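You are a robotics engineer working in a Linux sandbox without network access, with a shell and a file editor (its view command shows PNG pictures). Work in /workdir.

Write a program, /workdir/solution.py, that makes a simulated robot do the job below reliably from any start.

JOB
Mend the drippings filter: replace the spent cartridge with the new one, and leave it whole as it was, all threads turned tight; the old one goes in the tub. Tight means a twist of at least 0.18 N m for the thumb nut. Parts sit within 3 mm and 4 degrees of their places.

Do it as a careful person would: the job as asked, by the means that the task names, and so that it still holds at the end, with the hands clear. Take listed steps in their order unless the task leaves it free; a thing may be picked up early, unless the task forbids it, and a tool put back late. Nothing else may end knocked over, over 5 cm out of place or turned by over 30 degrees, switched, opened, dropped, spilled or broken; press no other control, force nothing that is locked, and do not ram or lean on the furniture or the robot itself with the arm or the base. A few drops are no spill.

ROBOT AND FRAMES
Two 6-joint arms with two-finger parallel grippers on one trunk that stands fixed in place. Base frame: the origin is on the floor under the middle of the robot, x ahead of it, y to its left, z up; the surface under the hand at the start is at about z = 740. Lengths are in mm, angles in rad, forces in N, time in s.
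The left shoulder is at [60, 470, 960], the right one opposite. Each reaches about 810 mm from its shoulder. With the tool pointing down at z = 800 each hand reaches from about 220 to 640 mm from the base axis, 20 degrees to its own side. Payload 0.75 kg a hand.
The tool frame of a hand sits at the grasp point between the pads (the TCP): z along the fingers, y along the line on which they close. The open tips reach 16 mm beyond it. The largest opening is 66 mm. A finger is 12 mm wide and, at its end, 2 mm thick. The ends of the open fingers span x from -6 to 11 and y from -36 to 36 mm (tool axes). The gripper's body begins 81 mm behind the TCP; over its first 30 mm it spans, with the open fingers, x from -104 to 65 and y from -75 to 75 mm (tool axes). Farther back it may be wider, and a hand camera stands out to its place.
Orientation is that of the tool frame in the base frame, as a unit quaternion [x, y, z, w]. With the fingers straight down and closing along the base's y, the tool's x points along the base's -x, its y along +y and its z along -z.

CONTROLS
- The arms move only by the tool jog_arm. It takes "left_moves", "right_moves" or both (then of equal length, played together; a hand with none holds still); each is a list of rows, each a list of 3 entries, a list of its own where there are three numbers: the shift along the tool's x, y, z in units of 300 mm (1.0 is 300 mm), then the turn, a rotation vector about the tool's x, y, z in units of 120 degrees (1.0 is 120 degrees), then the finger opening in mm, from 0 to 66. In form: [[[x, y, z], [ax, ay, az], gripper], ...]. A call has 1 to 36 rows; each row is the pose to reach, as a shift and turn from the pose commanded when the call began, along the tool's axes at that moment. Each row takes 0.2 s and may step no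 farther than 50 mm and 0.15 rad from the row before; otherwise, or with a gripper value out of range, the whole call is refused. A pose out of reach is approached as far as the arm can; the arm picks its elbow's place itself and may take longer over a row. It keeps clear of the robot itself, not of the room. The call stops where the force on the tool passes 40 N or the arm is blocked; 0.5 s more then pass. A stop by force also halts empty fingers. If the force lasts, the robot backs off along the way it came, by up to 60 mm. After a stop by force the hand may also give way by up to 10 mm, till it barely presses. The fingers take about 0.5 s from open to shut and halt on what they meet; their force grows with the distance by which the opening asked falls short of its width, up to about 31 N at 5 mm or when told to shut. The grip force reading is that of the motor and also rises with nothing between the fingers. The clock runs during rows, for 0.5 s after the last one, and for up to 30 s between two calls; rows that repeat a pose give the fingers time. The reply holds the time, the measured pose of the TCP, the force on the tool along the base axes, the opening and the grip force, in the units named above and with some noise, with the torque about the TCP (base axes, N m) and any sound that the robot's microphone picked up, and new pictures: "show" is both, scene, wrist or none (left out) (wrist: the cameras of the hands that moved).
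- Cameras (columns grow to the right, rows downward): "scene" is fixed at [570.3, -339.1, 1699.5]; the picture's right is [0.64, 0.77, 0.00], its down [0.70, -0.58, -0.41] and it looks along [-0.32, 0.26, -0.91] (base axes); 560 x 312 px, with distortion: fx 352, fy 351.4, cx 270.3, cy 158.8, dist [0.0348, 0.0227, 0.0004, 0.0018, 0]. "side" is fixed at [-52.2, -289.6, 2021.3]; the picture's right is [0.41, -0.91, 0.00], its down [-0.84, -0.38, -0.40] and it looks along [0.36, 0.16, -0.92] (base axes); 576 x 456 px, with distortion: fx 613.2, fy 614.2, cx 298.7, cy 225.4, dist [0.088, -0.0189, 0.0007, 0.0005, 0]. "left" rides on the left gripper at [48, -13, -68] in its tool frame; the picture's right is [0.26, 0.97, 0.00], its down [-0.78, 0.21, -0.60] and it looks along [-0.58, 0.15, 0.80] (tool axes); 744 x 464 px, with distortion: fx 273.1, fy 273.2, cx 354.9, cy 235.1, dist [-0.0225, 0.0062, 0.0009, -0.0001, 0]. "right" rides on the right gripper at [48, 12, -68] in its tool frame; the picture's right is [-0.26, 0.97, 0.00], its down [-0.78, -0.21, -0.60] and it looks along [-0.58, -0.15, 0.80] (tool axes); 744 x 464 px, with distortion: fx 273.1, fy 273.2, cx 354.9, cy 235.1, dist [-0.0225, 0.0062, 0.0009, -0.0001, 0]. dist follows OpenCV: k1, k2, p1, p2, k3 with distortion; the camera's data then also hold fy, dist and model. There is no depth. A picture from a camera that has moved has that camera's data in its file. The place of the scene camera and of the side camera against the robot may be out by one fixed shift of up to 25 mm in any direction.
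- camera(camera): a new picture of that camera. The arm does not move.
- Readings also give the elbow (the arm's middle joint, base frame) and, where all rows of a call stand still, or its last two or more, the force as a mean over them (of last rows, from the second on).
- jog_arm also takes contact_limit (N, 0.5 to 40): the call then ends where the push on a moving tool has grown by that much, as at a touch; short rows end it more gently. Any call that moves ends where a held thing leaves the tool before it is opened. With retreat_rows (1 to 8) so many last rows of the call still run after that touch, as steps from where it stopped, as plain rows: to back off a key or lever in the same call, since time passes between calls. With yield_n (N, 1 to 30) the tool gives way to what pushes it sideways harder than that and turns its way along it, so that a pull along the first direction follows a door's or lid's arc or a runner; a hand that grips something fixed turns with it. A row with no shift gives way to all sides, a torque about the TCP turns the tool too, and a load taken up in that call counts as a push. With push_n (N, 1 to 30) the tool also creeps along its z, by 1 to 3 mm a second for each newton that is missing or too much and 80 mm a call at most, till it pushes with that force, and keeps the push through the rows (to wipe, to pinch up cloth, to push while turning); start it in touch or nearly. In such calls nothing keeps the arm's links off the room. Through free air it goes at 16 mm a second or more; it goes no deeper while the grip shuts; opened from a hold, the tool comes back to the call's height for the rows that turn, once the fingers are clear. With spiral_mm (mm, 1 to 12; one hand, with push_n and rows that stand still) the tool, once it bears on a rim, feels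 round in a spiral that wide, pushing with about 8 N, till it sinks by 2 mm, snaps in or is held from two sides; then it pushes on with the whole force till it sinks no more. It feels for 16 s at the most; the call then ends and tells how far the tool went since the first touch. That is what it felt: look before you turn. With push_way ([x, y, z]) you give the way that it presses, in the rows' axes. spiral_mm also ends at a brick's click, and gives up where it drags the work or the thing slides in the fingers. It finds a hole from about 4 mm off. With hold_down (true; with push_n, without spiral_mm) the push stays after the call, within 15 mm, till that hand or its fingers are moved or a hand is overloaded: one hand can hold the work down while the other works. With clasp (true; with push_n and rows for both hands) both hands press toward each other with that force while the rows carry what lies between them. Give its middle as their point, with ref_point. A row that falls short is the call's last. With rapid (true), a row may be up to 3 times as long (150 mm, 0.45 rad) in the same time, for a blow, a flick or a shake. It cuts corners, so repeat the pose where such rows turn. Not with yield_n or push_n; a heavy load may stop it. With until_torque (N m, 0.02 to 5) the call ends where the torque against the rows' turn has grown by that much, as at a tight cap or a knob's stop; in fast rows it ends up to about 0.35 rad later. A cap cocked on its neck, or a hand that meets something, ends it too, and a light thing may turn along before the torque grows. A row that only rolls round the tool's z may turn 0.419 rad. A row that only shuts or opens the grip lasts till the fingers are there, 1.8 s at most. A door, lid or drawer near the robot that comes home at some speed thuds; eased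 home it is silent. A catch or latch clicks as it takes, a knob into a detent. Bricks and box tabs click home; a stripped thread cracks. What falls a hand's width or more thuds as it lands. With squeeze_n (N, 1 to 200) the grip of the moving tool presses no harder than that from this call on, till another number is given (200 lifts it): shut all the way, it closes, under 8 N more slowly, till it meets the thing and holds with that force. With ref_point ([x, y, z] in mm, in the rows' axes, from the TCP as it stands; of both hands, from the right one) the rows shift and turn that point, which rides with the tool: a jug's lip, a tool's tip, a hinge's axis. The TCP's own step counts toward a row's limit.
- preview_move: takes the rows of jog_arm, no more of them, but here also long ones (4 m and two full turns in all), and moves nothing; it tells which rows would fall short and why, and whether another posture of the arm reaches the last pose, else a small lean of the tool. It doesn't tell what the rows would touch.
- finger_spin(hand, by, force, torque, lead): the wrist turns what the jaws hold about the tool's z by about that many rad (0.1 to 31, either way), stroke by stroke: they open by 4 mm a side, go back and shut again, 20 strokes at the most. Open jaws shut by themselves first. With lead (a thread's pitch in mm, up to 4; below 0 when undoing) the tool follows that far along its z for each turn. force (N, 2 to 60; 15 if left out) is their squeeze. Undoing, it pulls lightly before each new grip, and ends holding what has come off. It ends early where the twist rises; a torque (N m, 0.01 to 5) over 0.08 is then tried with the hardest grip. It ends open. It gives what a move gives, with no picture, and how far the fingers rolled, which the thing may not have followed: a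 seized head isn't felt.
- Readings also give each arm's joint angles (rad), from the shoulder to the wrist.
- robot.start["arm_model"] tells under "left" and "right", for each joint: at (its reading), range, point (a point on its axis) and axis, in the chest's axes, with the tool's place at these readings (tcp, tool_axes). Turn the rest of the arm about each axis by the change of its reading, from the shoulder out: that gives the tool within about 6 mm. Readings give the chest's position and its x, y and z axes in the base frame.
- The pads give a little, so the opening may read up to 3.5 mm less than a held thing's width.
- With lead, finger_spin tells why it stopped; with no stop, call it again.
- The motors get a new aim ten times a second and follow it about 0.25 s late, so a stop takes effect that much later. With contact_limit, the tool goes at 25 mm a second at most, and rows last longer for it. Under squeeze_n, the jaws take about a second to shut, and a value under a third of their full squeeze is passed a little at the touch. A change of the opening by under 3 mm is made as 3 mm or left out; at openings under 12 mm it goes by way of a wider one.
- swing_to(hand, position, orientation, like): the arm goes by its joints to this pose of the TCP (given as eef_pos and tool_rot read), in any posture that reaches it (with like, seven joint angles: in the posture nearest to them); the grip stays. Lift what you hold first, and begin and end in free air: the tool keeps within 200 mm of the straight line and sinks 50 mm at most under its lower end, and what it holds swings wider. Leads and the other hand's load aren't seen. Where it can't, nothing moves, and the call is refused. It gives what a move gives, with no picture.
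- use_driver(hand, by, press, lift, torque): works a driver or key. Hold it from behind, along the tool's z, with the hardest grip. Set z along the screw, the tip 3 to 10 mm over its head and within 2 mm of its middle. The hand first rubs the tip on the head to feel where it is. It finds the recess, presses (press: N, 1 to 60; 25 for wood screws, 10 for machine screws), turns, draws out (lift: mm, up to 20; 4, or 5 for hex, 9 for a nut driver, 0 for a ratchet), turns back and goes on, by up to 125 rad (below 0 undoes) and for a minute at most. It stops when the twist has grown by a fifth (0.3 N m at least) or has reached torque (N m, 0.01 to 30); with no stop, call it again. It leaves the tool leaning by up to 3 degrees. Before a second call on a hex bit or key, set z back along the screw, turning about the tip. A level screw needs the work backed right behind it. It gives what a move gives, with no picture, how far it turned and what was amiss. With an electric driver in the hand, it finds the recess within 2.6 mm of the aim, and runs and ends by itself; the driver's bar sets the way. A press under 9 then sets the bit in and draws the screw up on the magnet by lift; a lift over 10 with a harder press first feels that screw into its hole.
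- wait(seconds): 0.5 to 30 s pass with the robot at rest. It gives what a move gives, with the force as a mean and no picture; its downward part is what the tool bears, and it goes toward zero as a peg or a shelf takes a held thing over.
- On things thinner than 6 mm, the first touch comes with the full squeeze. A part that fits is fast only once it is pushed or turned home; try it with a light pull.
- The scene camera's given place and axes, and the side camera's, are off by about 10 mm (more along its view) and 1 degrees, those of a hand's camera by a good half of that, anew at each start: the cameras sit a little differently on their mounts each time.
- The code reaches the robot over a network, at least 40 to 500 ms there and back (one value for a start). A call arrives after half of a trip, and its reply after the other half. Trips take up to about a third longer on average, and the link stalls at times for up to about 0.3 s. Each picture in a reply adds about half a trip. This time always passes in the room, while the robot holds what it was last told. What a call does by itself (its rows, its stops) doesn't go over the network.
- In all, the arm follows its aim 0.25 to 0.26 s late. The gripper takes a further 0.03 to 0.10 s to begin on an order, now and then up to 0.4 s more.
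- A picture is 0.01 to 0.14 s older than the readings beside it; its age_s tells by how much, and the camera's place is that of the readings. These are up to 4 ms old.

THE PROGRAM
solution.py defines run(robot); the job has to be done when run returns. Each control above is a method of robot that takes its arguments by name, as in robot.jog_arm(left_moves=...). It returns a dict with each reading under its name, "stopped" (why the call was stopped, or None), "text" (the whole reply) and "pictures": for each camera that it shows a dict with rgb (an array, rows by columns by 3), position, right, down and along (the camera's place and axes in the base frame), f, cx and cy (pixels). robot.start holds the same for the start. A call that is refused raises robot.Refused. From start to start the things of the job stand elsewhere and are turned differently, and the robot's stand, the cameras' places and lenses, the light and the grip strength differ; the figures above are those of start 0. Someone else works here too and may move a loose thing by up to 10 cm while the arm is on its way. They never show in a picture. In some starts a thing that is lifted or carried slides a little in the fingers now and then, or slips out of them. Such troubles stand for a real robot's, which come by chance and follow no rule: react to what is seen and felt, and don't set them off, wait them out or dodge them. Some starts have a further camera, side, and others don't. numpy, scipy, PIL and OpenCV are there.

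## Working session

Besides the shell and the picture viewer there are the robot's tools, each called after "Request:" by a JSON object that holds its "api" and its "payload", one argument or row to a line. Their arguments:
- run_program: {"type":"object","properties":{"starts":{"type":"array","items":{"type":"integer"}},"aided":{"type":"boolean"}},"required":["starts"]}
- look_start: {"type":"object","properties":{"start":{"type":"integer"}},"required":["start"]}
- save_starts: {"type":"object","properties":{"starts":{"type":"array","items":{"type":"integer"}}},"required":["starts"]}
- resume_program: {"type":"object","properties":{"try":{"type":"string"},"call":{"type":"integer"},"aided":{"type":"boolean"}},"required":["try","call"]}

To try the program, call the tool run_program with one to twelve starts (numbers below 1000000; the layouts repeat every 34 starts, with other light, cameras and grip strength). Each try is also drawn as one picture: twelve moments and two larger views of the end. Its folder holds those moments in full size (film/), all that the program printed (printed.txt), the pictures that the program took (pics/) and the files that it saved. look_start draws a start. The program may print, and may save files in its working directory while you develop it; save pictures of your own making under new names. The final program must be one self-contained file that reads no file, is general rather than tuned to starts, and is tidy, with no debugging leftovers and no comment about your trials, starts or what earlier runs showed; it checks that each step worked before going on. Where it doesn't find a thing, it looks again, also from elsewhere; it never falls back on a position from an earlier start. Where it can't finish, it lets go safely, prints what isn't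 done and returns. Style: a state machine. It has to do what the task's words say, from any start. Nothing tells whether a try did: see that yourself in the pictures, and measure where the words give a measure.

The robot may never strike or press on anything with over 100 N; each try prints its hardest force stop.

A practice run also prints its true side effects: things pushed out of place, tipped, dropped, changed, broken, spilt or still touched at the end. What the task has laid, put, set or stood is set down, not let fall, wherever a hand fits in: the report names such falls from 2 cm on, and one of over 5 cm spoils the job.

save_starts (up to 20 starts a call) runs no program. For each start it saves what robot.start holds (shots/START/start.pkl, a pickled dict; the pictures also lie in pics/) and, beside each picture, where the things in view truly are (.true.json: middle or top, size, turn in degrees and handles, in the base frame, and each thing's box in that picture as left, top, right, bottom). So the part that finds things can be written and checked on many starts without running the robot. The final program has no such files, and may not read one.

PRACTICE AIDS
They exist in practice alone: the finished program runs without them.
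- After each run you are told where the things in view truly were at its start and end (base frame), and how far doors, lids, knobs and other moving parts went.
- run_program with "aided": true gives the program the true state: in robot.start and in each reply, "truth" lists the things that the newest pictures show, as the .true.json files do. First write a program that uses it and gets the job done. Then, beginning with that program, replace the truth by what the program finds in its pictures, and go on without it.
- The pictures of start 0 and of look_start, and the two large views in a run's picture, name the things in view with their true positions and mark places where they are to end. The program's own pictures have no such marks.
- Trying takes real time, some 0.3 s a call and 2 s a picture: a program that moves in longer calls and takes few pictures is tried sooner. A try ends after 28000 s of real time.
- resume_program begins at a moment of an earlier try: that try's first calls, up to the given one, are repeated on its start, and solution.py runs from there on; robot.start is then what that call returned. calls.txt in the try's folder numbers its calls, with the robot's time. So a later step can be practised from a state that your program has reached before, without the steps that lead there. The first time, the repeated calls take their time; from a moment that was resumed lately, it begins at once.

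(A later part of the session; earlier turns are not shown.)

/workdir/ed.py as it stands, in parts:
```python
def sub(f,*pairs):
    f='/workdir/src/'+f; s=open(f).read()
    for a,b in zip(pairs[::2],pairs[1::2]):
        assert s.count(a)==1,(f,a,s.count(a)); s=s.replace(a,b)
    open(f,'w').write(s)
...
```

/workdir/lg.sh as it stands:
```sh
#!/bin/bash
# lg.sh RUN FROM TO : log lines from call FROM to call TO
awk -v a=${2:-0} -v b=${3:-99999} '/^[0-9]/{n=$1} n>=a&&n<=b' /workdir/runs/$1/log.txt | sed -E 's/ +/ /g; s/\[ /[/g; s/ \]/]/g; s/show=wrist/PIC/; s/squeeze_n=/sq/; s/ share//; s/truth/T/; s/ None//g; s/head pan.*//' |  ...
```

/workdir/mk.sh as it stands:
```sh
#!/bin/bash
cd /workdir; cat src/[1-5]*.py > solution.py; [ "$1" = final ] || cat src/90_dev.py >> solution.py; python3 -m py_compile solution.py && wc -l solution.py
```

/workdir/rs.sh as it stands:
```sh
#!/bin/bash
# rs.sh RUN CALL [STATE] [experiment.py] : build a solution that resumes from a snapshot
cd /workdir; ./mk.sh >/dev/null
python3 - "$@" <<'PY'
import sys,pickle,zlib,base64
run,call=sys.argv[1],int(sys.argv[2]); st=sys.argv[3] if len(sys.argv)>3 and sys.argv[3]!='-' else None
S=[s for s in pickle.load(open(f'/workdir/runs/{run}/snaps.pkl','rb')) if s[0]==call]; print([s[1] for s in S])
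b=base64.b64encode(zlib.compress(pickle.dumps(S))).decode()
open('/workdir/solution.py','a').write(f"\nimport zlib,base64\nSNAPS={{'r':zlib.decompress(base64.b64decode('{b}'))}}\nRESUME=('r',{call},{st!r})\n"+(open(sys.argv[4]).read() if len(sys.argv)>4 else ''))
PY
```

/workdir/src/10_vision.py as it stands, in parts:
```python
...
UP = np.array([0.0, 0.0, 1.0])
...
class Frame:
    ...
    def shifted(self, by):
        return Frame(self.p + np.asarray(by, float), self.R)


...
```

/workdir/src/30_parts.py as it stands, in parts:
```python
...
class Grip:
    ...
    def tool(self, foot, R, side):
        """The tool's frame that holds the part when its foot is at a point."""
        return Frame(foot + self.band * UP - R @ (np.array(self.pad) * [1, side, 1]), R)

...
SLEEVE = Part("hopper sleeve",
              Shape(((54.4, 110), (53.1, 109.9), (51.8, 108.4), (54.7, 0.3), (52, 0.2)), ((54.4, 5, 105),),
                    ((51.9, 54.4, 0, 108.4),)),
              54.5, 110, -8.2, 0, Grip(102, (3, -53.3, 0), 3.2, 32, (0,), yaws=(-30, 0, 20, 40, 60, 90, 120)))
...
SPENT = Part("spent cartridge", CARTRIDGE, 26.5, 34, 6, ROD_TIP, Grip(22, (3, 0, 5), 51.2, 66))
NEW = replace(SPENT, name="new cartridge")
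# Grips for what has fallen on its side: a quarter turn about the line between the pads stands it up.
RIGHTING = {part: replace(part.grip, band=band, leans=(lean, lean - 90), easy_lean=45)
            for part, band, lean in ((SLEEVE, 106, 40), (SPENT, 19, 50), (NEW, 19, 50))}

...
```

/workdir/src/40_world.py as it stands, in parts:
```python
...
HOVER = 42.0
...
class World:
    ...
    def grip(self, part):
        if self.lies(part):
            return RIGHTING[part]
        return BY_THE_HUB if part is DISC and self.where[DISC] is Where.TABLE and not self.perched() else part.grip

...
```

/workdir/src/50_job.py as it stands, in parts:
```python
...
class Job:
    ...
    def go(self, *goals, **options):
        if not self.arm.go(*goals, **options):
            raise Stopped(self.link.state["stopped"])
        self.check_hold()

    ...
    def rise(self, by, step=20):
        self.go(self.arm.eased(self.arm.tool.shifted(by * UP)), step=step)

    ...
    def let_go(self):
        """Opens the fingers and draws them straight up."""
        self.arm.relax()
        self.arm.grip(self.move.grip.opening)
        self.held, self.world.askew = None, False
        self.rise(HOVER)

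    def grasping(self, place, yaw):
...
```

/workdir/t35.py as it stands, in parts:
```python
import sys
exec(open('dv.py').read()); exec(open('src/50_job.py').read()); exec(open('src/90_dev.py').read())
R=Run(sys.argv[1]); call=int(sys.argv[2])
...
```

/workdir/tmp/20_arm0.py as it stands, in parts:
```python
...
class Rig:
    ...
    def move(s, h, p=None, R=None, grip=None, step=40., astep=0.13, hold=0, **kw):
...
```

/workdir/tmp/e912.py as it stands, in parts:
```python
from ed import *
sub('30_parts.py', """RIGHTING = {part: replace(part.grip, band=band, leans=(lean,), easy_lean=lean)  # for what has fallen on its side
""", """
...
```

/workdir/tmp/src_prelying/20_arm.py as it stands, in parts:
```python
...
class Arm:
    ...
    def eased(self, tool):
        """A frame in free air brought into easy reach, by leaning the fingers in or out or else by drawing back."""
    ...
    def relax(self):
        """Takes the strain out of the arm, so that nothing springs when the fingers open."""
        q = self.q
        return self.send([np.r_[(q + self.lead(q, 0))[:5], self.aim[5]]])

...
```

```bash
cd /workdir && ./lg.sh 048_start113 0 999 | grep -v BAD | grep -v -E "T (drip|strain|filter)" | cut -c1-130
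```

```text
== exp new cartridge inf left -44.65 -162.25 [515.2 -69.01 766.28]
== exp new cartridge inf left -44.65 -142.38 [480.38 -298.52 766.28]
== exp hopper sleeve 7.58 left 39.66 65.23 [433.1 338.5 794.28]
1 l 17 t 168.3 [406.5 371.2 890.1] [28. 23.9] F [1 -1 5] Tz 0.19 roll 2.01 gap 32.0 
2 l 1 PIC t 169.1 [406.5 371.3 889.8] [28. 23.9] F [0 -1 5] Tz 0.18 roll 2.01 gap 32.0 
 T new cartridge [544.0, -6.0, 757.0] 154.0 0
 T hopper sleeve [449.0, 326.0, 795.0] -94.0 0
 fit see 0.79/295 [439.7 326.9 739.8] [0. 0.6] moved [0.6 -2.5 -0.3] 
3 l 6 t 171.8 [406.9 370.3 846.8] [28.2 22.9] F [0 -2 5] Tz 0.2 roll 2.19 gap 32.0 
4 l 2 sq200 t 173.0 [406.9 370.6 846.4] [28.2 23.] F [-2 0 6] Tz 0.12 roll 2.18 gap 4.0 
5 l 4 t 174.4 [407.1 370.8 869.3] [28. 23.3] F [3 -1 -10] Tz -0.19 roll 2.07 gap 4.0 
6 l 1 PIC t 175.2 [407.3 370.8 869.6] [28. 23.3] F [2 -1 -10] Tz -0.2 roll 2.07 gap 4.0 
 T hopper sleeve [449.0, 328.0, 817.0] -92.0 0
 fit see_held 0.73/193 [440. 329.7 762.8] [0.1 0.3] moved [0.7 1.9 2.8] 
7 l 20 t 180.1 [406.3 409. 821.7] [-18.7 -39.7] F [-8 -1 2] Tz -0.18 roll 0.62 gap 4.0 
8 l 4 t 181.5 [406.8 410.1 795.3] [-18.3 -40.] F [-8 0 6] Tz -0.2 roll 0.57 gap 3.6 
9 l 1 t 182.3 [406.9 410.2 795.4] [-18.2 -40.1] F [1 -1 -2] Tz 0.02 roll 0.57 gap 3.6 
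10 l 2 sq200 t 183.5 [406.9 410.2 795.4] [-18.2 -40.1] F [0 0 -2] Tz 0.04 roll 0.57 gap 31.7 
11 l 5 t 185.1 [421.5 438.5 793.] [-18.2 -40.1] F [-10 -3 4] Tz 0.18 roll 0.56 gap 31.7 
12 l 4 t 186.5 [421.7 438.2 854.] [-18.3 -40.3] F [-1 -1 -7] Tz 0.16 roll 0.65 gap 31.7 
== CHOOSE rise 0.0
== SEARCH hopper sleeve rise 0.0
13 l 6 t 188.3 [421.4 439. 1015.9] [-18.4 -40.3] F [1 0 -6] Tz 0.06 roll 0.91 gap 31.7 
14 l 16 t 192.2 [270.8 309.1 1014.6] [0.2 0.1] F [8 -4 4] Tz 0.02 roll 0.65 gap 65.7 
15 l 1 PIC t 193.0 [270.7 309.1 1014.5] [0.2 0.1] F [8 -5 2] Tz 0.04 roll 0.65 gap 65.7 
 T clamp disc [348.0, 30.0, 874.0] -90.0 0
 T hopper sleeve [440.0, 341.0, 795.0] -23.0 90
 T thumb nut [348.0, 30.0, 887.0] -90.0 0
 T spent cartridge [348.0, 30.0, 851.0] -90.0 0
16 l 11 t 195.9 [335.5 410.1 1014.9] [-0.1 -0.2] F [-9 1 -3] Tz 0.02 roll -0.67 gap 65.7 
17 l 1 PIC t 196.7 [335.8 410.1 1015.1] [-0.1 -0.2] F [-8 1 -3] Tz -0.01 roll -0.67 gap 65.7 
 fit scan 0.38/170 [329.5 70.8 742.6] [-0.6 -0.1] moved [1.5 2.8 2.8] 
 fit scan 0.34/115 [341.1 41.3 738.4] [-1.8 2.4] moved [9.1 -6.7 -1.4] 
 fit scan_lying 0.74/206 [410.1 297. 792.8] [20.1 53.6] moved [-3.1 4.7 -1.7] 
 fit scan_lying 0.48/211 [409.7 295.2 795.3] [18.1 54.4] moved [3.2 -2.7 0.9] 
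 fit scan_lying 0.35/73 [306.8 3.6 790.9] [46. 34.1] moved [10.5 -16.9 -3.6] 
 fit scan_lying 0.40/147 [393.1 306.6 802.1] [29. 49.4] moved [4.6 2.3 7.6] 
 fit scan_lying 0.45/177 [499. 111.1 779.4] [-30. 48.8] moved [15.5 -17.3 -15.] 
== CHOOSE rise 0.0
== APPROACH hopper sleeve left -50 w3 yaw -108 -19 TABLE [424. 344. 740.] rise 0.0
18 l 19 t 204.9 [506. 415.8 803.3] [-11.3 -34.2] F [2 1 4] Tz -0.16 roll -2.28 gap 31.7 
19 l 1 PIC t 205.7 [505.9 415.8 802.7] [-11.3 -34.2] F [2 1 3] Tz -0.16 roll -2.28 gap 31.7 
 fit see 0.71/404 [411.6 292.4 793.] [21.1 53.3] moved [1.9 -2.7 -2.4] 
20 l 4 t 207.9 [506. 383.4 794.5] [-15.5 -33.] F [-13 0 3] Tz 0.2 roll -2.21 gap 31.7 
21 l 1 PIC t 208.7 [506.4 383.3 794.4] [-15.5 -32.8] F [-13 -1 2] Tz 0.15 roll -2.21 gap 31.7 
 fit see 0.78/358 [411.4 292.2 793.5] [21.1 53.3] moved [-0.2 -0.2 0.6] 
== GRASP hopper sleeve rise 0.0
22 l 3 t 210.2 [499.7 369.1 793.8] [-15.8 -32.9] F [14 0 -6] Tz -0.22 roll -2.21 gap 31.7 
23 l 2 sq200 t 211.4 [499.4 367.9 795.] [-15.6 -33.3] F [15 0 0] Tz -0.1 roll -2.21 gap 5.3 
== SETBACK the fingers missed the hopper sleeve
== RECOVER hopper sleeve rise 0.0
24 l 1 t 212.2 [499.3 367.9 794.9] [-15.6 -33.3] F [2 0 1] Tz -0.06 roll -2.21 gap 5.3 
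25 l 2 sq200 t 213.3 [499.3 367.9 795.] [-15.5 -33.3] F [0 -1 -2] Tz 0.06 roll -2.21 gap 32.3 
26 l 4 t 214.8 [500.6 368.6 836.8] [-15.6 -33.1] F [1 -1 -7] Tz 0.18 roll -2.16 gap 32.3 
== CHOOSE rise 0.0
== APPROACH hopper sleeve left -50 w3 yaw -112 -19 TABLE [424. 344. 740.] rise 0.0
27 l 9 t 217.3 [515.8 408.2 797.1] [-13.6 -34.1] F [2 0 4] Tz -0.15 roll -2.28 gap 32.3 
28 l 1 PIC t 218.1 [515.6 408.3 796.7] [-13.6 -34.2] F [1 0 4] Tz -0.15 roll -2.28 gap 32.3 
 T hopper sleeve [430.0, 343.0, 795.0] -47.0 90
 fit see 0.35/381 [413.4 292.4 794.7] [21.9 52.9] moved [2. 0.2 1.1] 
29 l 3 t 220.1 [508.5 382.9 799.4] [-14.2 -32.5] F [15 2 -6] Tz -0.07 roll -2.24 gap 32.3 
30 l 1 PIC t 220.9 [508.4 383. 799.4] [-14.3 -32.4] F [14 1 -6] Tz -0.07 roll -2.24 gap 32.3 
== SETBACK the hopper sleeve isn't where it was
== CHOOSE rise 0.0
== SEARCH hopper sleeve rise 0.0
31 l 8 t 223.5 [508.5 380.7 1014.8] [-14.2 -32.5] F [1 0 -6] Tz 0.13 roll -1.93 gap 32.3 
32 l 23 t 228.8 [274.2 309.1 1015.2] [0.1 0.3] F [8 -5 2] Tz 0.01 roll 0.65 gap 66.0 
33 l 1 PIC t 229.6 [274. 309.2 1015.1] [0.1 0.3] F [8 -5 1] Tz -0.01 roll 0.65 gap 66.0 
34 l 11 t 232.5 [338.3 410.2 1014.9] [0.1 -0.2] F [-7 0 -3] Tz 0.02 roll -0.66 gap 66.0 
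35 l 1 PIC t 233.3 [338.5 410.3 1015.] [0.2 -0.2] F [-5 1 -2] Tz 0.02 roll -0.66 gap 66.0 
 fit scan 0.39/178 [330.2 71.3 742.7] [-0.8 -0.4] moved [-1.8 3.3 2.9] 
 fit scan_lying 0.70/198 [381.3 311.1 791.8] [40.5 40.5] moved [0.7 1.3 -2.6] 
 fit scan_lying 0.78/137 [381.6 309.7 793.4] [40.5 40.5] moved [1. -0.2 -1.] 
 fit scan_lying 0.39/191 [502.3 118.5 779.9] [-32.4 47.2] moved [3. -23.3 -14.6] 
== CHOOSE rise 0.0
== APPROACH hopper sleeve left -50 w3 yaw -135 -19 TABLE [424. 344. 740.] rise 0.0
36 l 23 t 242.4 [518.9 375.8 796.1] [-25.4 -25.8] F [1 0 4] Tz -0.05 roll -2.42 gap 32.0 
37 l 1 PIC t 243.2 [518.4 375.9 794.7] [-25.5 -25.8] F [-4 0 4] Tz 0.01 roll -2.42 gap 32.0 
 fit see 0.72/398 [382.3 306.1 793.3] [41. 40.] moved [1. -5.1 1.5] 
38 l 3 t 245.2 [504.8 350.7 796.] [-26.3 -25.4] F [17 -2 -6] Tz -0.18 roll -2.40 gap 32.0 
39 l 1 PIC t 246.0 [504.7 350.6 795.9] [-26.3 -25.5] F [18 -1 -6] Tz -0.2 roll -2.41 gap 32.0 
 fit see 0.78/359 [381.9 306.2 794.1] [41.1 40.] moved [-0.4 0.1 0.7] 
== GRASP hopper sleeve rise 0.0
40 l 3 t 247.6 [493.6 340.6 795.6] [-26.5 -25.4] F [17 -1 -6] Tz -0.16 roll -2.40 gap 32.0 
41 l 2 sq200 t 248.8 [493. 339.4 796.3] [-26.6 -25.4] F [5 -1 0] Tz 0.06 roll -2.40 gap 5.6 
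== SETBACK the fingers missed the hopper sleeve
== RECOVER hopper sleeve rise 0.0
42 l 1 t 249.5 [492.9 339. 796.5] [-26.6 -25.5] F [-9 0 0] Tz 0.13 roll -2.40 gap 5.6 
43 l 2 sq200 t 250.7 [493.2 339. 796.7] [-26.6 -25.5] F [-7 2 0] Tz 0.11 roll -2.40 gap 31.7 
44 l 4 t 252.1 [493.9 339.5 836.9] [-26.9 -25.2] F [2 0 -7] Tz 0.09 roll -2.36 gap 31.7 
== CHOOSE rise 0.0
== APPROACH hopper sleeve left -50 w3 yaw -136 -19 TABLE [424. 344. 740.] rise 0.0
45 l 9 t 254.7 [522.8 370.5 796.7] [-26.6 -25.5] F [0 0 3] Tz 0.0 roll -2.40 gap 31.7 
46 l 1 PIC t 255.5 [522.7 370.5 796.1] [-26.6 -25.5] F [0 0 4] Tz -0.05 roll -2.40 gap 31.7 
 T hopper sleeve [424.0, 333.0, 795.0] -64.0 90
 fit see 0.38/407 [383.6 292.5 793.2] [41.9 39.1] moved [1.6 -13.7 -0.8] 
47 l 4 t 257.8 [507.2 334.7 797.9] [-26.5 -23.8] F [19 -2 -6] Tz -0.08 roll -2.37 gap 31.7 
48 l 1 PIC t 258.6 [507.1 334.4 798.] [-26.5 -23.8] F [18 -2 -6] Tz -0.11 roll -2.37 gap 31.7 
 fit see 0.35/350 [380.5 298.8 795.6] [44.1 36.5] moved [-3.1 6.2 2.4] 
== GRASP hopper sleeve rise 0.0
49 l 3 t 260.1 [507.5 334.3 798.4] [-29.4 -20.] F [-17 2 3] Tz 0.11 roll -2.34 gap 31.7 
50 l 3 t 261.4 [495.7 323.4 797.9] [-29.4 -19.9] F [18 -3 -6] Tz 0.0 roll -2.34 gap 31.7 
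51 l 1 t 262.2 [494.4 324.1 797.1] [-29.6 -18.9] F [-8 1 -2] Tz 0.14 roll -2.35 gap 31.7 
52 l 2 sq200 t 263.4 [495.2 323.8 798.6] [-29.6 -18.7] F [-6 2 -1] Tz 0.14 roll -2.35 gap 2.6 
53 l 4 t 265.2 [494.8 324.7 824.5] [-29.7 -18.5] F [-12 2 0] Tz 0.07 roll -2.34 gap 0.0 stopped in row 4 (left hand): the held thi
== SETBACK stopped in row 4 (left hand): the held thing left the tool; the commanded pose is now the measured one
== RECOVER hopper sleeve rise 0.0
54 l 2 sq200 t 266.2 [494.9 324.7 824.6] [-29.7 -18.5] F [-10 1 -1] Tz 0.06 roll -2.33 gap 0.0 
55 l 1 t 266.9 [495.1 324.6 824.7] [-29.7 -18.5] F [-11 1 0] Tz 0.05 roll -2.34 gap 0.0 
56 l 2 sq200 t 268.1 [496. 324.6 824.3] [-29.5 -18.5] F [7 -1 -1] Tz -0.06 roll -2.34 gap 32.0 
57 l 4 t 269.5 [495.7 324.9 862.7] [-29.6 -18.4] F [3 0 -6] Tz 0.02 roll -2.31 gap 32.0 
== CHOOSE rise 0.0
== SEARCH hopper sleeve rise 0.0
58 l 7 t 271.5 [496.1 325.4 1013.2] [-29.6 -18.3] F [-21 4 -6] Tz 0.11 roll -2.10 gap 32.0 
59 l 28 t 277.9 [241.4 321.4 1015.9] [0.1 -0.2] F [8 -5 2] Tz 0.0 roll 0.67 gap 66.0 
60 l 1 PIC t 278.6 [241.2 321.5 1015.8] [0.1 -0.2] F [7 -5 1] Tz -0.02 roll 0.67 gap 66.0 
 T hopper sleeve [375.0, 430.0, 795.0] 115.0 90
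61 l 12 t 281.8 [305.8 418.7 1014.9] [-0.1 0.3] F [-8 2 -4] Tz 0.0 roll -0.68 gap 66.0 
62 l 1 PIC t 282.6 [306. 418.9 1015.2] [-0.1 0.3] F [-7 0 -3] Tz 0.0 roll -0.68 gap 66.0 
 fit scan 0.45/68 [340.3 44.4 738.4] [-2.5 2.] moved [0.3 -11.6 -1.4] 
 fit scan_lying 0.62/165 [315. 412.6 792.9] [51.5 25.1] moved [2.7 8.1 -1.6] 
 fit scan_lying 0.69/243 [315.7 410.1 793.4] [51.4 25.2] moved [7.4 -3.1 -1.1] 
== CHOOSE rise 0.0
== SETBACK the hopper sleeve is out of reach
== APPROACH strainer basket left 0 w13 yaw -43 -43 TABLE [312. 232. 740.] rise 0.0
63 l 13 t 289.8 [315.7 228.4 808.1] [-0.2 0.] F [-6 6 4] Tz -0.05 roll 0.02 gap 38.0 
64 l 1 PIC t 290.6 [315.9 228.1 808.2] [-0.2 -0.] F [-5 6 2] Tz -0.07 roll 0.02 gap 38.0 
 fit see 0.82/417 [314.1 231.1 740.] [0.1 -0.2] moved [0.1 -0.1 -0.4] 
65 l 3 t 292.6 [316.2 227.3 782.3] [-0.2 -0.1] F [1 -2 4] Tz 0.05 roll 0.02 gap 38.0 
66 l 1 PIC t 293.4 [316.1 227.9 781.1] [-0.3 0.1] F [-1 0 4] Tz 0.07 roll 0.02 gap 38.0 
 fit see 0.76/397 [314.1 230.9 740.5] [0.1 -0.2] moved [0. -0.2 0.5] 
== GRASP strainer basket rise 0.0
67 l 3 t 295.1 [316.3 227.7 765.5] [-0.2 -0.1] F [1 -2 5] Tz -0.02 roll 0.03 gap 38.0 
68 l 1 t 295.9 [316.3 228.8 765.8] [-0.1 0.4] F [-2 3 -2] Tz 0.02 roll 0.04 gap 38.0 
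69 l 2 sq200 t 297.0 [316.4 228.6 765.9] [-0.1 0.4] F [-1 2 0] Tz -0.05 roll 0.04 gap 12.9 
70 l 4 t 298.4 [316.6 228.6 790.2] [-0.2 0.3] F [-2 0 -10] Tz -0.07 roll 0.03 gap 12.9 
71 l 1 PIC t 299.2 [316.9 228.3 790.5] [-0.1 0.2] F [0 0 -8] Tz -0.06 roll 0.03 gap 12.9 
 fit see_held 0.77/326 [314.9 230.5 765.5] [0.1 -0.] moved [0.4 -0.1 2.9] 
== SET_DOWN strainer basket rise 0.0
72 l 1 t 300.5 [314.6 229.9 789.8] [0.2 0.2] F [8 -6 -7] Tz 0.03 roll 0.04 gap 12.9 
73 l 1 PIC t 301.3 [314.5 229.8 789.9] [0.2 0.2] F [4 -3 -7] Tz -0.08 roll 0.04 gap 12.9 
 fit see_held 0.78/326 [312.7 231.9 764.9] [-0.2 -0.] moved [-0. -0. 2.5] 
74 l 3 t 302.8 [313.5 230. 772.9] [0. 0.2] F [2 -2 4] Tz 0.04 roll 0.04 gap 12.9 
75 l 1 t 303.6 [313. 230.3 767.1] [-0.1 0.3] F [0 0 4] Tz 0.06 roll 0.04 gap 12.9 
76 l 1 t 304.4 [313.8 229.7 765.5] [0.1 0.2] F [-2 2 13] Tz 0.09 roll 0.04 gap 12.9 
77 l 3 t 305.6 [314.5 229.2 764.6] [0.3 0.] F [-4 4 21] Tz 0.06 roll 0.04 gap 13.2 
== RELEASE strainer basket rise 0.0
78 l 1 t 306.4 [314.6 229.1 764.9] [0.3 0.] F [0 1 -1] Tz 0.0 roll 0.04 gap 12.9 
79 l 2 sq200 t 307.5 [314.7 228.9 765.1] [0.3 0.] F [0 2 -2] Tz -0.09 roll 0.04 gap 38.0 
80 l 4 t 308.9 [316.3 227.9 807.8] [0.5 -0.] F [1 1 -7] Tz 0.05 roll 0.04 gap 38.0 
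81 l 1 PIC t 309.7 [316.8 227.6 808.7] [0.6 -0.] F [0 0 -7] Tz 0.02 roll 0.04 gap 38.0 
 fit see 0.82/420 [312.8 231.4 740.4] [0.1 -0.2] moved [0. 0.2 0.8] 
== CHOOSE rise 0.0
== SETBACK the hopper sleeve is out of reach
== APPROACH strainer basket left 0 w13 yaw -43 -43 TABLE [312. 232. 740.] rise 0.0
82 l 1 t 311.9 [315.1 228.5 808.1] [-0.1 0.] F [0 -1 4] Tz -0.02 roll 0.03 gap 38.0 
83 l 1 PIC t 312.7 [314.8 228.7 807.7] [-0.2 0.1] F [1 -2 5] Tz -0.06 roll 0.03 gap 38.0 
 fit see 0.85/416 [312.5 231.4 740.1] [0.1 -0.2] moved [-0.2 -0. -0.3] 
84 l 3 t 317.9 [314.6 228.9 780.9] [-0.1 0.1] F [2 -3 4] Tz 0.05 roll 0.03 gap 38.0 
85 l 1 PIC t 318.7 [314.4 229. 780.6] [-0.2 0.1] F [2 -1 5] Tz 0.03 roll 0.03 gap 38.0 
 fit see 0.77/395 [312.6 231.2 740.2] [0.1 -0.2] moved [0. -0.2 0.] 
== GRASP strainer basket rise 0.0
86 l 3 t 320.4 [314. 229.6 764.1] [-0.4 0.3] F [-3 1 4] Tz 0.01 roll 0.03 gap 38.0 
87 l 1 t 321.2 [314.9 228.5 764.4] [-0.1 0.] F [-1 1 0] Tz -0.03 roll 0.03 gap 38.0 
88 l 2 sq200 t 322.3 [315.2 228.3 764.5] [-0.1 -0.] F [-1 0 0] Tz -0.06 roll 0.03 gap 12.9 
89 l 4 t 323.7 [315.5 228.7 789.3] [0. 0.1] F [-1 1 -10] Tz -0.03 roll 0.03 gap 12.9 
90 l 1 PIC t 324.5 [315.6 228.5 789.5] [-0. 0.1] F [0 1 -9] Tz -0.03 roll 0.03 gap 12.9 
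 fit see_held 0.76/325 [313. 231.3 765.9] [0.1 -0.4] moved [0. -0.2 3.2] 
== SET_DOWN strainer basket rise 0.0
91 l 1 t 325.7 [315. 229.2 788.6] [0.2 -0.1] F [8 -7 -7] Tz -0.03 roll 0.03 gap 12.9 
92 l 1 PIC t 326.5 [314.9 229.2 788.6] [0.2 -0.1] F [7 -7 -7] Tz -0.03 roll 0.03 gap 12.9 
 fit see_held 0.77/325 [312.4 231.9 764.9] [-0.2 -0.2] moved [-0. -0. 2.5] 
93 l 3 t 328.1 [314.5 229.4 771.4] [0.1 -0.1] F [2 -1 3] Tz 0.0 roll 0.03 gap 12.9 
94 l 1 t 328.9 [313.9 229.9 767.5] [0.1 -0.1] F [1 -1 4] Tz -0.01 roll 0.03 gap 12.9 
95 l 3 t 330.1 [314.6 229.1 764.] [0.3 -0.2] F [-7 8 13] Tz -0.03 roll 0.03 gap 12.9 
96 l 3 t 331.3 [315.8 228. 763.7] [0.5 -0.5] F [-8 8 21] Tz -0.03 roll 0.03 gap 12.9 
== RELEASE strainer basket rise 0.0
97 l 1 t 332.1 [316. 227.7 764.] [0.5 -0.5] F [2 -1 0] Tz -0.01 roll 0.03 gap 12.9 
98 l 2 sq200 t 333.2 [315.9 227.7 764.] [0.5 -0.5] F [3 -2 -2] Tz -0.05 roll 0.02 gap 38.0 
99 l 4 t 334.6 [316.8 226.6 807.3] [0.7 -0.5] F [0 0 -8] Tz 0.04 roll 0.03 gap 38.0 
100 l 1 PIC t 335.4 [316.7 226.4 807.6] [0.7 -0.5] F [0 1 -8] Tz -0.07 roll 0.03 gap 38.0 
 fit see 0.83/416 [313.5 230.7 740.3] [0.2 -0.2] moved [0. 0.2 0.4] 
== CHOOSE rise 0.0
== SETBACK the hopper sleeve is out of reach
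== APPROACH strainer basket left 0 w13 yaw -43 -43 TABLE [312. 232. 740.] rise 0.0
101 l 1 t 337.5 [316.3 226.6 807.9] [-0. 0.] F [-6 6 2] Tz 0.07 roll 0.03 gap 38.0 
102 l 1 PIC t 338.3 [316.4 226.6 807.8] [-0.1 0.1] F [-6 6 2] Tz 0.08 roll 0.03 gap 38.0 
 fit see 0.82/418 [313.5 230.5 740.] [0.2 -0.2] moved [-0. -0.2 -0.2] 
103 l 3 t 340.9 [315.2 227.8 782.] [-0.2 0.2] F [1 0 5] Tz 0.05 roll 0.04 gap 38.0 
104 l 1 PIC t 341.7 [315.1 228. 781.9] [-0.2 0.3] F [1 -1 4] Tz 0.04 roll 0.04 gap 38.0 
 fit see 0.75/397 [313.5 230.4 740.4] [0.1 -0.2] moved [0. -0.1 0.3] 
== GRASP strainer basket rise 0.0
105 l 3 t 343.4 [314.5 228.4 764.8] [-0.2 0.3] F [0 0 4] Tz 0.04 roll 0.04 gap 38.0 
106 l 1 t 344.1 [315.9 227.9 764.8] [0.3 0.3] F [2 0 -2] Tz 0.02 roll 0.04 gap 38.0 
107 l 2 sq200 t 345.3 [315.8 227.8 764.8] [0.3 0.3] F [2 -3 0] Tz -0.06 roll 0.04 gap 12.9 
108 l 4 t 346.7 [316.9 228.2 788.6] [0.3 0.5] F [1 -1 -9] Tz 0.06 roll 0.04 gap 12.9 
109 l 1 PIC t 347.5 [317. 228. 788.9] [0.3 0.4] F [0 0 -9] Tz 0.08 roll 0.04 gap 12.9 
 fit see_held 0.78/326 [314.7 230.7 764.8] [-0. -0.4] moved [0. -0.1 2.7] 
== SET_DOWN strainer basket rise 0.0
110 l 1 t 348.7 [314.5 229.3 788.6] [0.4 0.2] F [7 -7 -6] Tz -0.06 roll 0.04 gap 12.9 
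111 l 1 PIC t 349.5 [314.4 229.4 788.5] [0.4 0.2] F [7 -7 -7] Tz -0.04 roll 0.04 gap 12.9 
 fit see_held 0.77/326 [312.2 232. 764.3] [-0.2 -0.1] moved [-0. -0. 2.5] 
112 l 3 t 351.0 [314.2 229.2 771.3] [0.3 0.3] F [1 -1 4] Tz 0.02 roll 0.04 gap 12.9 
113 l 1 t 351.8 [313.9 229.5 766.6] [0.3 0.2] F [1 -1 3] Tz 0.07 roll 0.05 gap 12.9 
114 l 1 t 352.6 [313.8 229.4 764.6] [0.4 0.2] F [-1 2 15] Tz 0.02 roll 0.05 gap 12.9 
== RELEASE strainer basket rise 0.0
115 l 1 t 353.3 [313.9 229.4 764.7] [0.5 0.1] F [2 -1 2] Tz 0.01 roll 0.04 gap 12.9 
116 l 2 sq200 t 354.5 [313.2 228.4 764.6] [0.5 0.1] F [3 -1 -1] Tz -0.05 roll 0.04 gap 38.0 
117 l 4 t 355.9 [314. 227.1 807.5] [0.5 0.1] F [0 2 -7] Tz 0.03 roll 0.04 gap 38.0 
118 l 1 PIC t 356.7 [314.1 227. 807.8] [0.5 0.2] F [0 1 -8] Tz 0.01 roll 0.04 gap 38.0 
 fit see 0.83/419 [311.3 232.3 740.3] [0.1 -0.3] moved [-0.2 0.3 -0.1] 
== CHOOSE rise 0.0
== SETBACK the hopper sleeve is out of reach
== APPROACH strainer basket left 0 w13 yaw -43 -43 TABLE [312. 232. 740.] rise 0.0
119 l 1 t 359.3 [311.8 229.7 806.4] [-0.1 0.3] F [1 -2 4] Tz -0.05 roll 0.04 gap 38.0 
120 l 1 PIC t 360.1 [311.7 229.8 806.3] [-0.1 0.3] F [0 0 3] Tz -0.02 roll 0.04 gap 38.0 
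 fit see 0.82/417 [311.6 232.2 740.] [0.1 -0.3] moved [0.3 -0.1 -0.3] 
121 l 3 t 363.4 [313. 229.9 780.6] [-0.1 0.3] F [0 -1 4] Tz 0.07 roll 0.04 gap 38.0 
122 l 1 PIC t 364.1 [312.9 230.1 780.5] [-0.1 0.3] F [1 -1 4] Tz 0.03 roll 0.04 gap 38.0 
 fit see 0.78/396 [311.7 232. 740.3] [0.1 -0.3] moved [0.1 -0.2 0.3] 
== GRASP strainer basket rise 0.0
123 l 3 t 365.8 [312.5 230.3 765.5] [-0.2 0.4] F [-1 0 4] Tz 0.06 roll 0.04 gap 38.0 
124 l 1 t 366.6 [313.6 229.4 765.6] [-0. 0.1] F [-1 1 -2] Tz -0.04 roll 0.03 gap 38.0 
125 l 2 sq200 t 367.8 [314.6 229.8 765.7] [0.2 0.3] F [-3 3 0] Tz 0.03 roll 0.05 gap 12.9 
126 l 4 t 369.2 [314.4 229.5 789.9] [0.1 0.4] F [-1 1 -9] Tz -0.05 roll 0.04 gap 12.9 
127 l 1 PIC t 369.9 [314.4 229.3 790.2] [0. 0.4] F [0 0 -9] Tz 0.0 roll 0.04 gap 12.9 
 fit see_held 0.76/325 [312.2 231.9 765.3] [0.2 -0.4] moved [0.8 0.3 3.] 
== SET_DOWN strainer basket rise 0.0
128 l 1 t 371.1 [314.3 229.3 789.5] [0.3 0.1] F [7 -7 -6] Tz -0.03 roll 0.04 gap 12.9 
129 l 1 PIC t 371.9 [314.1 229.4 789.6] [0.3 0.1] F [6 -8 -7] Tz 0.0 roll 0.04 gap 12.9 
 fit see_held 0.76/324 [312. 231.8 764.7] [-0.1 -0.1] moved [-0. -0. 2.5] 
130 l 3 t 373.4 [313. 229.7 772.] [-0.4 0.1] F [0 0 3] Tz -0.04 roll 0.03 gap 12.9 
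131 l 1 t 374.7 [314.8 229.8 766.1] [0.2 0.2] F [1 -1 4] Tz 0.0 roll 0.04 gap 12.9 
132 l 1 t 375.5 [314.9 229.5 765.2] [0.3 -0.1] F [1 -1 17] Tz 0.03 roll 0.04 gap 12.9 
== RELEASE strainer basket rise 0.0
133 l 1 t 376.3 [315.1 229.5 765.5] [0.3 -0.1] F [-3 3 1] Tz 0.0 roll 0.04 gap 12.9 
134 l 2 sq200 t 377.4 [315.2 229.2 765.5] [0.4 -0.2] F [0 1 -1] Tz -0.02 roll 0.04 gap 38.0 
135 l 4 t 378.9 [315.3 229.5 807.8] [0.5 -0.1] F [1 1 -7] Tz 0.07 roll 0.04 gap 38.0 
136 l 1 PIC t 379.6 [315.5 229.2 808.] [0.5 -0.1] F [0 1 -8] Tz 0.06 roll 0.04 gap 38.0 
 fit see 0.81/418 [312.9 232. 740.2] [0.1 -0.2] moved [0.1 0.2 -0.1] 
== CHOOSE rise 0.0
== SETBACK the hopper sleeve is out of reach
== APPROACH strainer basket left 0 w13 yaw -43 -43 TABLE [312. 232. 740.] rise 0.0
137 l 1 t 381.6 [315.4 229.1 806.7] [-0.1 -0.1] F [-7 6 2] Tz -0.06 roll 0.02 gap 38.0 
138 l 1 PIC t 382.4 [315.6 229. 806.6] [-0.1 -0.1] F [-6 5 2] Tz -0.04 roll 0.02 gap 38.0 
 fit see 0.84/417 [312.6 232. 739.9] [0.1 -0.2] moved [-0.2 -0. -0.3] 
139 l 3 t 384.5 [315.4 229.6 779.2] [-0.4 0.2] F [1 0 5] Tz 0.06 roll 0.02 gap 38.0 
140 l 1 PIC t 385.3 [315.4 229.6 779.] [-0.4 0.1] F [2 -1 5] Tz 0.07 roll 0.02 gap 38.0 
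 fit see 0.78/398 [312.8 231.7 740.3] [0.1 -0.2] moved [0.2 -0.3 0.4] 
== GRASP strainer basket rise 0.0
141 l 3 t 387.0 [315. 229.4 764.3] [-0.2 0.1] F [2 0 4] Tz 0.06 roll 0.03 gap 38.0 
142 l 2 sq200 t 388.1 [315.1 229.3 763.9] [-0.1 -0.1] F [2 -1 6] Tz 0.04 roll 0.03 gap 12.9 
143 l 4 t 389.5 [314.2 230.2 787.4] [-0. 0.4] F [0 1 -8] Tz 0.02 roll 0.04 gap 12.9 
144 l 1 PIC t 390.3 [314.4 230. 787.9] [0. 0.3] F [0 0 -9] Tz -0.02 roll 0.04 gap 12.9 
 fit see_held 0.76/321 [312.3 232.4 764.6] [0. -0.5] moved [0.1 -0.2 2.8] 
== SET_DOWN strainer basket rise 0.0
145 l 1 t 391.5 [313.9 230.3 787.4] [0.1 0.1] F [8 -8 -7] Tz -0.06 roll 0.04 gap 12.9 
146 l 1 PIC t 392.3 [314.1 230.2 787.7] [0.2 -0.1] F [6 -8 -7] Tz -0.09 roll 0.03 gap 12.9 
 fit see_held 0.77/321 [312.1 232.4 764.3] [-0.2 -0.1] moved [-0. -0. 2.5] 
147 l 3 t 393.9 [312.4 231.4 769.5] [-0.2 0.2] F [-1 2 4] Tz 0.06 roll 0.03 gap 12.9 
148 l 1 t 394.7 [314.4 229.5 764.] [0.3 -0.2] F [-6 5 5] Tz -0.05 roll 0.03 gap 12.9 
149 l 1 t 395.5 [315.4 228.8 763.5] [0.4 -0.4] F [-8 8 15] Tz -0.03 roll 0.03 gap 12.9 
== RELEASE strainer basket rise 0.0
150 l 1 t 396.3 [315.6 228.7 763.9] [0.5 -0.4] F [1 -1 2] Tz -0.05 roll 0.03 gap 12.9 
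151 l 2 sq200 t 397.5 [315.6 228.6 763.9] [0.5 -0.4] F [0 -1 -2] Tz -0.08 roll 0.03 gap 38.0 
152 l 4 t 398.9 [316.6 228.7 806.1] [0.6 -0.2] F [0 0 -7] Tz 0.04 roll 0.03 gap 38.0 
153 l 1 PIC t 399.6 [316.6 228.7 806.4] [0.6 -0.2] F [0 1 -8] Tz 0.02 roll 0.03 gap 38.0 
 fit see 0.82/419 [313.4 231.1 740.2] [0.1 -0.3] moved [-0.1 0.2 0.1] 
== CHOOSE rise 0.0
== SETBACK the hopper sleeve is out of reach
== GIVE_UP strainer basket rise 0.0
154 l 1 t 402.6 [317.4 227.6 807.2] [0.7 -0.5] F [2 -4 -1] Tz -0.03 roll 0.02 gap 38.0 
155 l 2 sq200 t 403.6 [317.5 227.6 807.2] [0.7 -0.6] F [3 -4 0] Tz -0.02 roll 0.02 gap 38.0 
156 l 4 t 405.0 [318.7 228.1 848.6] [0.9 -0.4] F [-1 0 -8] Tz 0.02 roll 0.02 gap 38.0 
157 l 14 t 408.5 [238.7 380.6 1089.2] [0.1 0.1] F [2 -2 -5] Tz 0.02 roll 0.24 gap 66.0 
== cpu 45.9
```

```bash
cd /workdir && cat > tmp/e913.py <<'E'
from ed import *
sub('30_parts.py', """RIGHTING = {part: replace(part.grip, band=band, leans=(lean, lean - 90), easy_lean=45)
            for part, band, lean in ((SLEEVE, 106, 40), (SPENT, 19, 50), (NEW, 19, 50))}""",
"""RIGHTING = {SLEEVE: replace(SLEEVE.grip, band=106, width=4.8, leans=(40, -50), easy_lean=45),
            **dict.fromkeys((SPENT, NEW), replace(NEW.grip, band=19, leans=(50, -40), easy_lean=45))}""")
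sub('50_job.py', """        \"\"\"Opens the fingers and draws them straight up.\"\"\"
        self.arm.relax()
        self.arm.grip(self.move.grip.opening)
        self.held, self.world.askew = None, False
        self.rise(HOVER)
""", """        \"\"\"Opens the fingers and draws them straight up, or out along a part that lies on its side.\"\"\"
        arm, place = self.arm, self.arm.tool @ self.held if self.held else self.world.place(self.move.part)
        arm.relax()
        arm.grip(self.move.grip.opening)
        self.held, self.world.askew = None, False
        self.go(arm.eased(arm.tool.shifted(HOVER * (place.a if place.lies else UP))), step=20)
""")
E
PYTHONPATH=. python3 tmp/e913.py; awk '/^[0-9]/{n=$1} /^== APPROACH/{print n, $0}' runs/043_start116/log.txt | head -5 | cut -c1-140
```

```text
32 == APPROACH filter lid left 0 w29 yaw -57 -36 TABLE [392. 232. 741.] rise 0.0
50 == APPROACH strainer basket left 0 w13 yaw -57 -13 TABLE [392. 392. 741.] rise 0.0
67 == APPROACH hopper sleeve left 0 w3 yaw -57 -7 TABLE [552. 408. 741.] rise 0.0
84 == APPROACH thumb nut left 0 w27 yaw -57 -36 TABLE [296. 296. 741.] rise 0.0
170 == APPROACH thumb nut left 0 w27 yaw -57 -36 TABLE [296. 296. 741.] rise 6.2
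```

```bash
cd /workdir && ./rs.sh 043_start116 84 CHOOSE tmp/x_lie.py
```

```text
['CHOOSE', 'APPROACH']
```

Request:
{"api": "resume_program", "payload": {
  "try": "043_start116",
  "call": 84,
  "aided": true
}}

```text
start 116: the program ran to its end; ended at 339 s after 94 calls; force stops 0; side effects: none; picture: runs/049_start116/film.png
truly, at the start (base frame, mm): drippings crock middle [321.0, 67.0, 816.0], turned -145.0 degrees; new cartridge middle [318.0, -110.0, 757.0], turned -74.0 degrees; hopper sleeve middle [321.0, 67.0, 875.0], turned -145.0 degrees; strainer basket middle [321.0, 67.0, 918.0], turned -145.0 degrees; filter lid middle [321.0, 67.0, 945.0], turned -145.0 degrees; scrap top [396.0, -332.0, 744.0], turned -72.0 degrees; tub middle [396.0, -332.0, 760.0], turned -72.0 degrees; drippings filter leaflet middle [591.0, 65.0, 873.0], turned -108.0 degrees
truly, at the end (base frame, mm): drippings crock middle [321.0, 67.0, 816.0], turned -145.0 degrees; red seal disc middle [321.0, 67.0, 831.0], turned -145.0 degrees; new cartridge middle [579.0, -212.0, 766.0], turned 74.0 degrees; clamp disc middle [321.0, 67.0, 874.0], turned -145.0 degrees; hopper sleeve middle [548.0, 413.0, 795.0], turned -95.0 degrees; strainer basket middle [388.0, 395.0, 754.0], turned -101.0 degrees; filter lid middle [389.0, 235.0, 759.0], turned -123.0 degrees; thumb nut middle [321.0, 67.0, 887.0], turned -145.0 degrees; spent cartridge middle [321.0, 67.0, 851.0], turned -145.0 degrees; scrap top [396.0, -332.0, 744.0], turned -72.0 degrees; tub middle [396.0, -332.0, 760.0], turned -72.0 degrees; kit label middle [347.0, 650.0, 815.0], turned -90.0 degrees; label feeder middle [373.0, 650.0, 777.0], turned -90.0 degrees
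truly, parts that move: green box right lid wing turns from 90 (shut) to 0 (open) degrees: 0 at the start, 0 to 0 on the way, 0 at the end
setback at call 85 RELEASE the new cartridge isn't where it was
setback at call 90 CHOOSE the new cartridge is out of reach
Given up, as the new cartridge is out of reach. Not done: the spent cartridge isn't in the tub; the new cartridge isn't on the filter; the hopper sleeve isn't on the filter; the strainer basket isn't on the filter; the filter lid isn't on the filter.
```

```bash
cd /workdir && ./lg.sh 049_start116 0 999 | grep -E "^==|T (new|hopper)|sq200|see" | grep -v CHOOSE | cut -c1-120 | head -90
```

```text
== exp new cartridge 19.32 right 114.2 55.03 [306.06 -194.99 767.25]
 T new cartridge [318.0, -110.0, 757.0] -74.0 0
 T hopper sleeve [548.0, 413.0, 795.0] -95.0 0
 fit see 0.60/241 [319.9 -109.3 740.2] [-0.4 -1.1] moved [3.3 4.7 -0.1] 
7 r 2 sq200 t 179.2 [319.5 -110.7 764.8] [-18. 40.3] F [0 -1 0] Tz -0.02 roll -2.51 gap 50.8 
 T new cartridge [317.0, -109.0, 782.0] -73.0 0
 fit see_held 0.53/171 [318.5 -108.7 768.2] [-0.2 0.6] moved [-1. 0.3 6.] 
13 r 2 sq200 t 190.4 [308.5 -190.5 771.2] [-21.2 -30.3] F [8 8 -4] Tz -0.03 roll -0.11 gap 66.0 
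== SEARCH new cartridge rise 0.0
 T new cartridge [302.0, -196.0, 766.0] 145.0 90
== APPROACH new cartridge right 50 w51 yaw 54 76 TABLE [616. -312. 741.] rise 0.0
 fit see 0.57/244 [293.9 -209.6 767.7] [33. 46.8] moved [1.6 2.4 2.6] 
 fit see 0.57/293 [293.9 -209.1 768.1] [33.2 46.7] moved [0. 0.5 0.5] 
== GRASP new cartridge rise 0.0
32 r 2 sq200 t 226.5 [309.3 -187.7 772.9] [-20.2 -30.2] F [-4 -5 6] Tz 0.06 roll -0.10 gap 51.5 
 T new cartridge [304.0, -194.0, 795.0] 150.0 89
 fit see_held 0.47/252 [295.6 -207.6 795.9] [33.2 46.6] moved [1.9 2.1 -1.2] 
== SET_DOWN new cartridge rise 0.0
 T new cartridge [618.0, -308.0, 788.0] -114.0 0
 fit see_held 0.67/255 [619.2 -309.3 772.5] [-1.2 -0.2] moved [0.4 0.7 1.9] 
== RELEASE new cartridge rise 0.0
40 r 2 sq200 t 239.2 [616. -315.4 780.4] [11.3 42.7] F [10 0 -4] Tz 0.25 roll -2.03 gap 66.0 
 T new cartridge [616.0, -308.0, 757.0] -114.0 0
 fit see 0.64/171 [617.3 -309.9 740.8] [-0.5 0.6] moved [0.1 1. -11.] 
== exp new cartridge 13.27 right 76.01 -62.07 [529.35 -225.23 767.25]
 fit see 0.65/228 [617.6 -308.9 740.7] [-0.3 0.1] moved [0.3 1.1 -0.1] 
50 r 2 sq200 t 254.4 [617.4 -311.2 766.3] [10.7 41.7] F [0 1 -1] Tz -0.11 roll -2.00 gap 51.2 
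 T new cartridge [618.0, -309.0, 784.0] -114.0 0
 fit see_held 0.75/256 [622.7 -304.3 769.] [-1. -0.6] moved [3.8 3.7 3.5] 
56 r 2 sq200 t 266.8 [533. -230.8 773.9] [-17.2 32.5] F [8 2 -4] Tz -0.06 roll 1.01 gap 66.0 
== SEARCH new cartridge rise 0.0
 T new cartridge [530.0, -221.0, 766.0] 28.0 90
== APPROACH new cartridge right -40 w51 yaw 114 -75 TABLE [568. -424. 741.] rise 0.0
 fit see 0.58/187 [524.8 -206.7 761.9] [24.5 -51.2] moved [-0. 6.3 -1.8] 
 fit see 0.64/234 [523.5 -206.3 766.] [26.3 -50.9] moved [-1.4 0.4 4.1] 
== GRASP new cartridge rise 0.0
72 r 2 sq200 t 300.7 [533. -224.5 772.5] [-21.7 36.5] F [-6 -1 0] Tz -0.06 roll -2.09 gap 50.8 
 T new cartridge [531.0, -222.0, 792.0] 29.0 90
 fit see_held 0.70/184 [524.4 -208. 792.8] [27.1 -50.5] moved [1.8 -4. 0.8] 
== SET_DOWN new cartridge rise 0.0
 T new cartridge [546.0, -286.0, 799.0] -144.0 75
 fit see_held 0.69/186 [532.6 -279.9 795.6] [49.3 -24.6] moved [2.2 -1.2 1.1] 
== RELEASE new cartridge rise 0.0
81 r 2 sq200 t 312.3 [550.1 -290.6 811.2] [-19.8 32.1] F [3 -1 -4] Tz -0.08 roll -3.06 gap 65.7 
 T new cartridge [579.0, -212.0, 766.0] 74.0 90
 fit see 0.18/200 [536.4 -276. 806.9] [49.9 -23.] moved [0.4 4.8 6.1] BAD
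 fit see 0.08/191 [532.3 -274.3 806.4] [49.7 -23.4] moved [-3.7 6.5 5.6] BAD
== SETBACK the new cartridge isn't where it was
== SEARCH new cartridge rise 0.0
== SETBACK the new cartridge is out of reach
== GIVE_UP new cartridge rise 0.0
92 r 2 sq200 t 334.4 [396.9 -280.4 1015.7] [-0.1 -0.] F [-2 -1 -2] Tz 0.03 roll 0.53 gap 65.7 
== exp hopper sleeve inf left 52.96 -83.28 [300.3 -121.32 795.25]
== cpu 24.45
```

```bash
cd /workdir && ./lg.sh 049_start116 35 43 | cut -c1-120; python3 - <<'E'
import glob,re
worst=[]
for f in glob.glob('runs/0[34][0369]_*/log.txt'):
    last={}
    for l in open(f):
        m=re.match(r'== APPROACH (.*) (left|right) \S+ w\d+ yaw (\S+) (\S+)',l)
        if m:
            a,b=float(m[3]),float(m[4]); worst.append((abs(a-b),f[5:17],m[1],'carry'))
            if m[2] in last: worst.append((abs(a-last[m[2]]),f[5:17],m[1],'to'))
            last={m[2]:b}
print(sorted(worst)[-8:])
E
```

```text
35 r 21 t 234.0 [616.8 -314.9 799.3] [11.6 42.3] F [-15 0 4] Tz -0.19 roll -2.00 gap 51.5 
36 r 1 PIC t 234.8 [616.9 -315.3 799.1] [11.7 42.3] F [-12 0 5] Tz -0.18 roll -2.00 gap 51.5 
 T new cartridge [618.0, -308.0, 788.0] -114.0 0
 fit see_held 0.67/255 [619.2 -309.3 772.5] [-1.2 -0.2] moved [0.4 0.7 1.9] 
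37 r 3 t 236.4 [614.1 -318.2 779.1] [10.9 42.4] F [-14 -1 5] Tz 0.27 roll -2.03 gap 51.5 
38 r 1 t 237.2 [615.2 -316.9 778.5] [11.1 42.3] F [-14 -1 4] Tz -0.02 roll -2.03 gap 51.5 
== RELEASE new cartridge rise 0.0
39 r 1 t 238.0 [615.5 -315.9 779.4] [11.1 42.5] F [-1 1 -2] Tz -0.13 roll -2.02 gap 51.5 
40 r 2 sq200 t 239.2 [616. -315.4 780.4] [11.3 42.7] F [10 0 -4] Tz 0.25 roll -2.03 gap 66.0 
41 r 4 t 240.6 [617.5 -313.1 827.5] [11.8 43.4] F [15 0 -7] Tz -0.24 roll -1.96 gap 66.0 
42 r 1 PIC t 241.4 [617. -313.6 827.7] [11.7 43.2] F [12 1 -7] Tz -0.22 roll -1.96 gap 66.0 
 T new cartridge [616.0, -308.0, 757.0] -114.0 0
 fit see 0.64/171 [617.3 -309.9 740.8] [-0.5 0.6] moved [0.1 1. -11.] 
== exp new cartridge 13.27 right 76.01 -62.07 [529.35 -225.23 767.25]
43 r 3 t 244.6 [619.1 -309.7 813.5] [11.2 42.6] F [-14 -1 4] Tz 0.17 roll -1.96 gap 66.0 
[(118.0, '040_start103', 'hopper sleeve', 'to'), (122.0, '030_start3/l', 'new cartridge', 'to'), (136.0, '043_start116', 'new cartridge', 'to'), (146.0, '039_start36/', 'new cartridge', 'to'), (149.0, '039_start40/', 'new cartridge', 'to'), (167.0, '039_start37/', 'new cartridge', 'to'), (168.0, '040_start105', 'new cartridge', 'to'), (189.0, '049_start116', 'new cartridge', 'carry')]
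```

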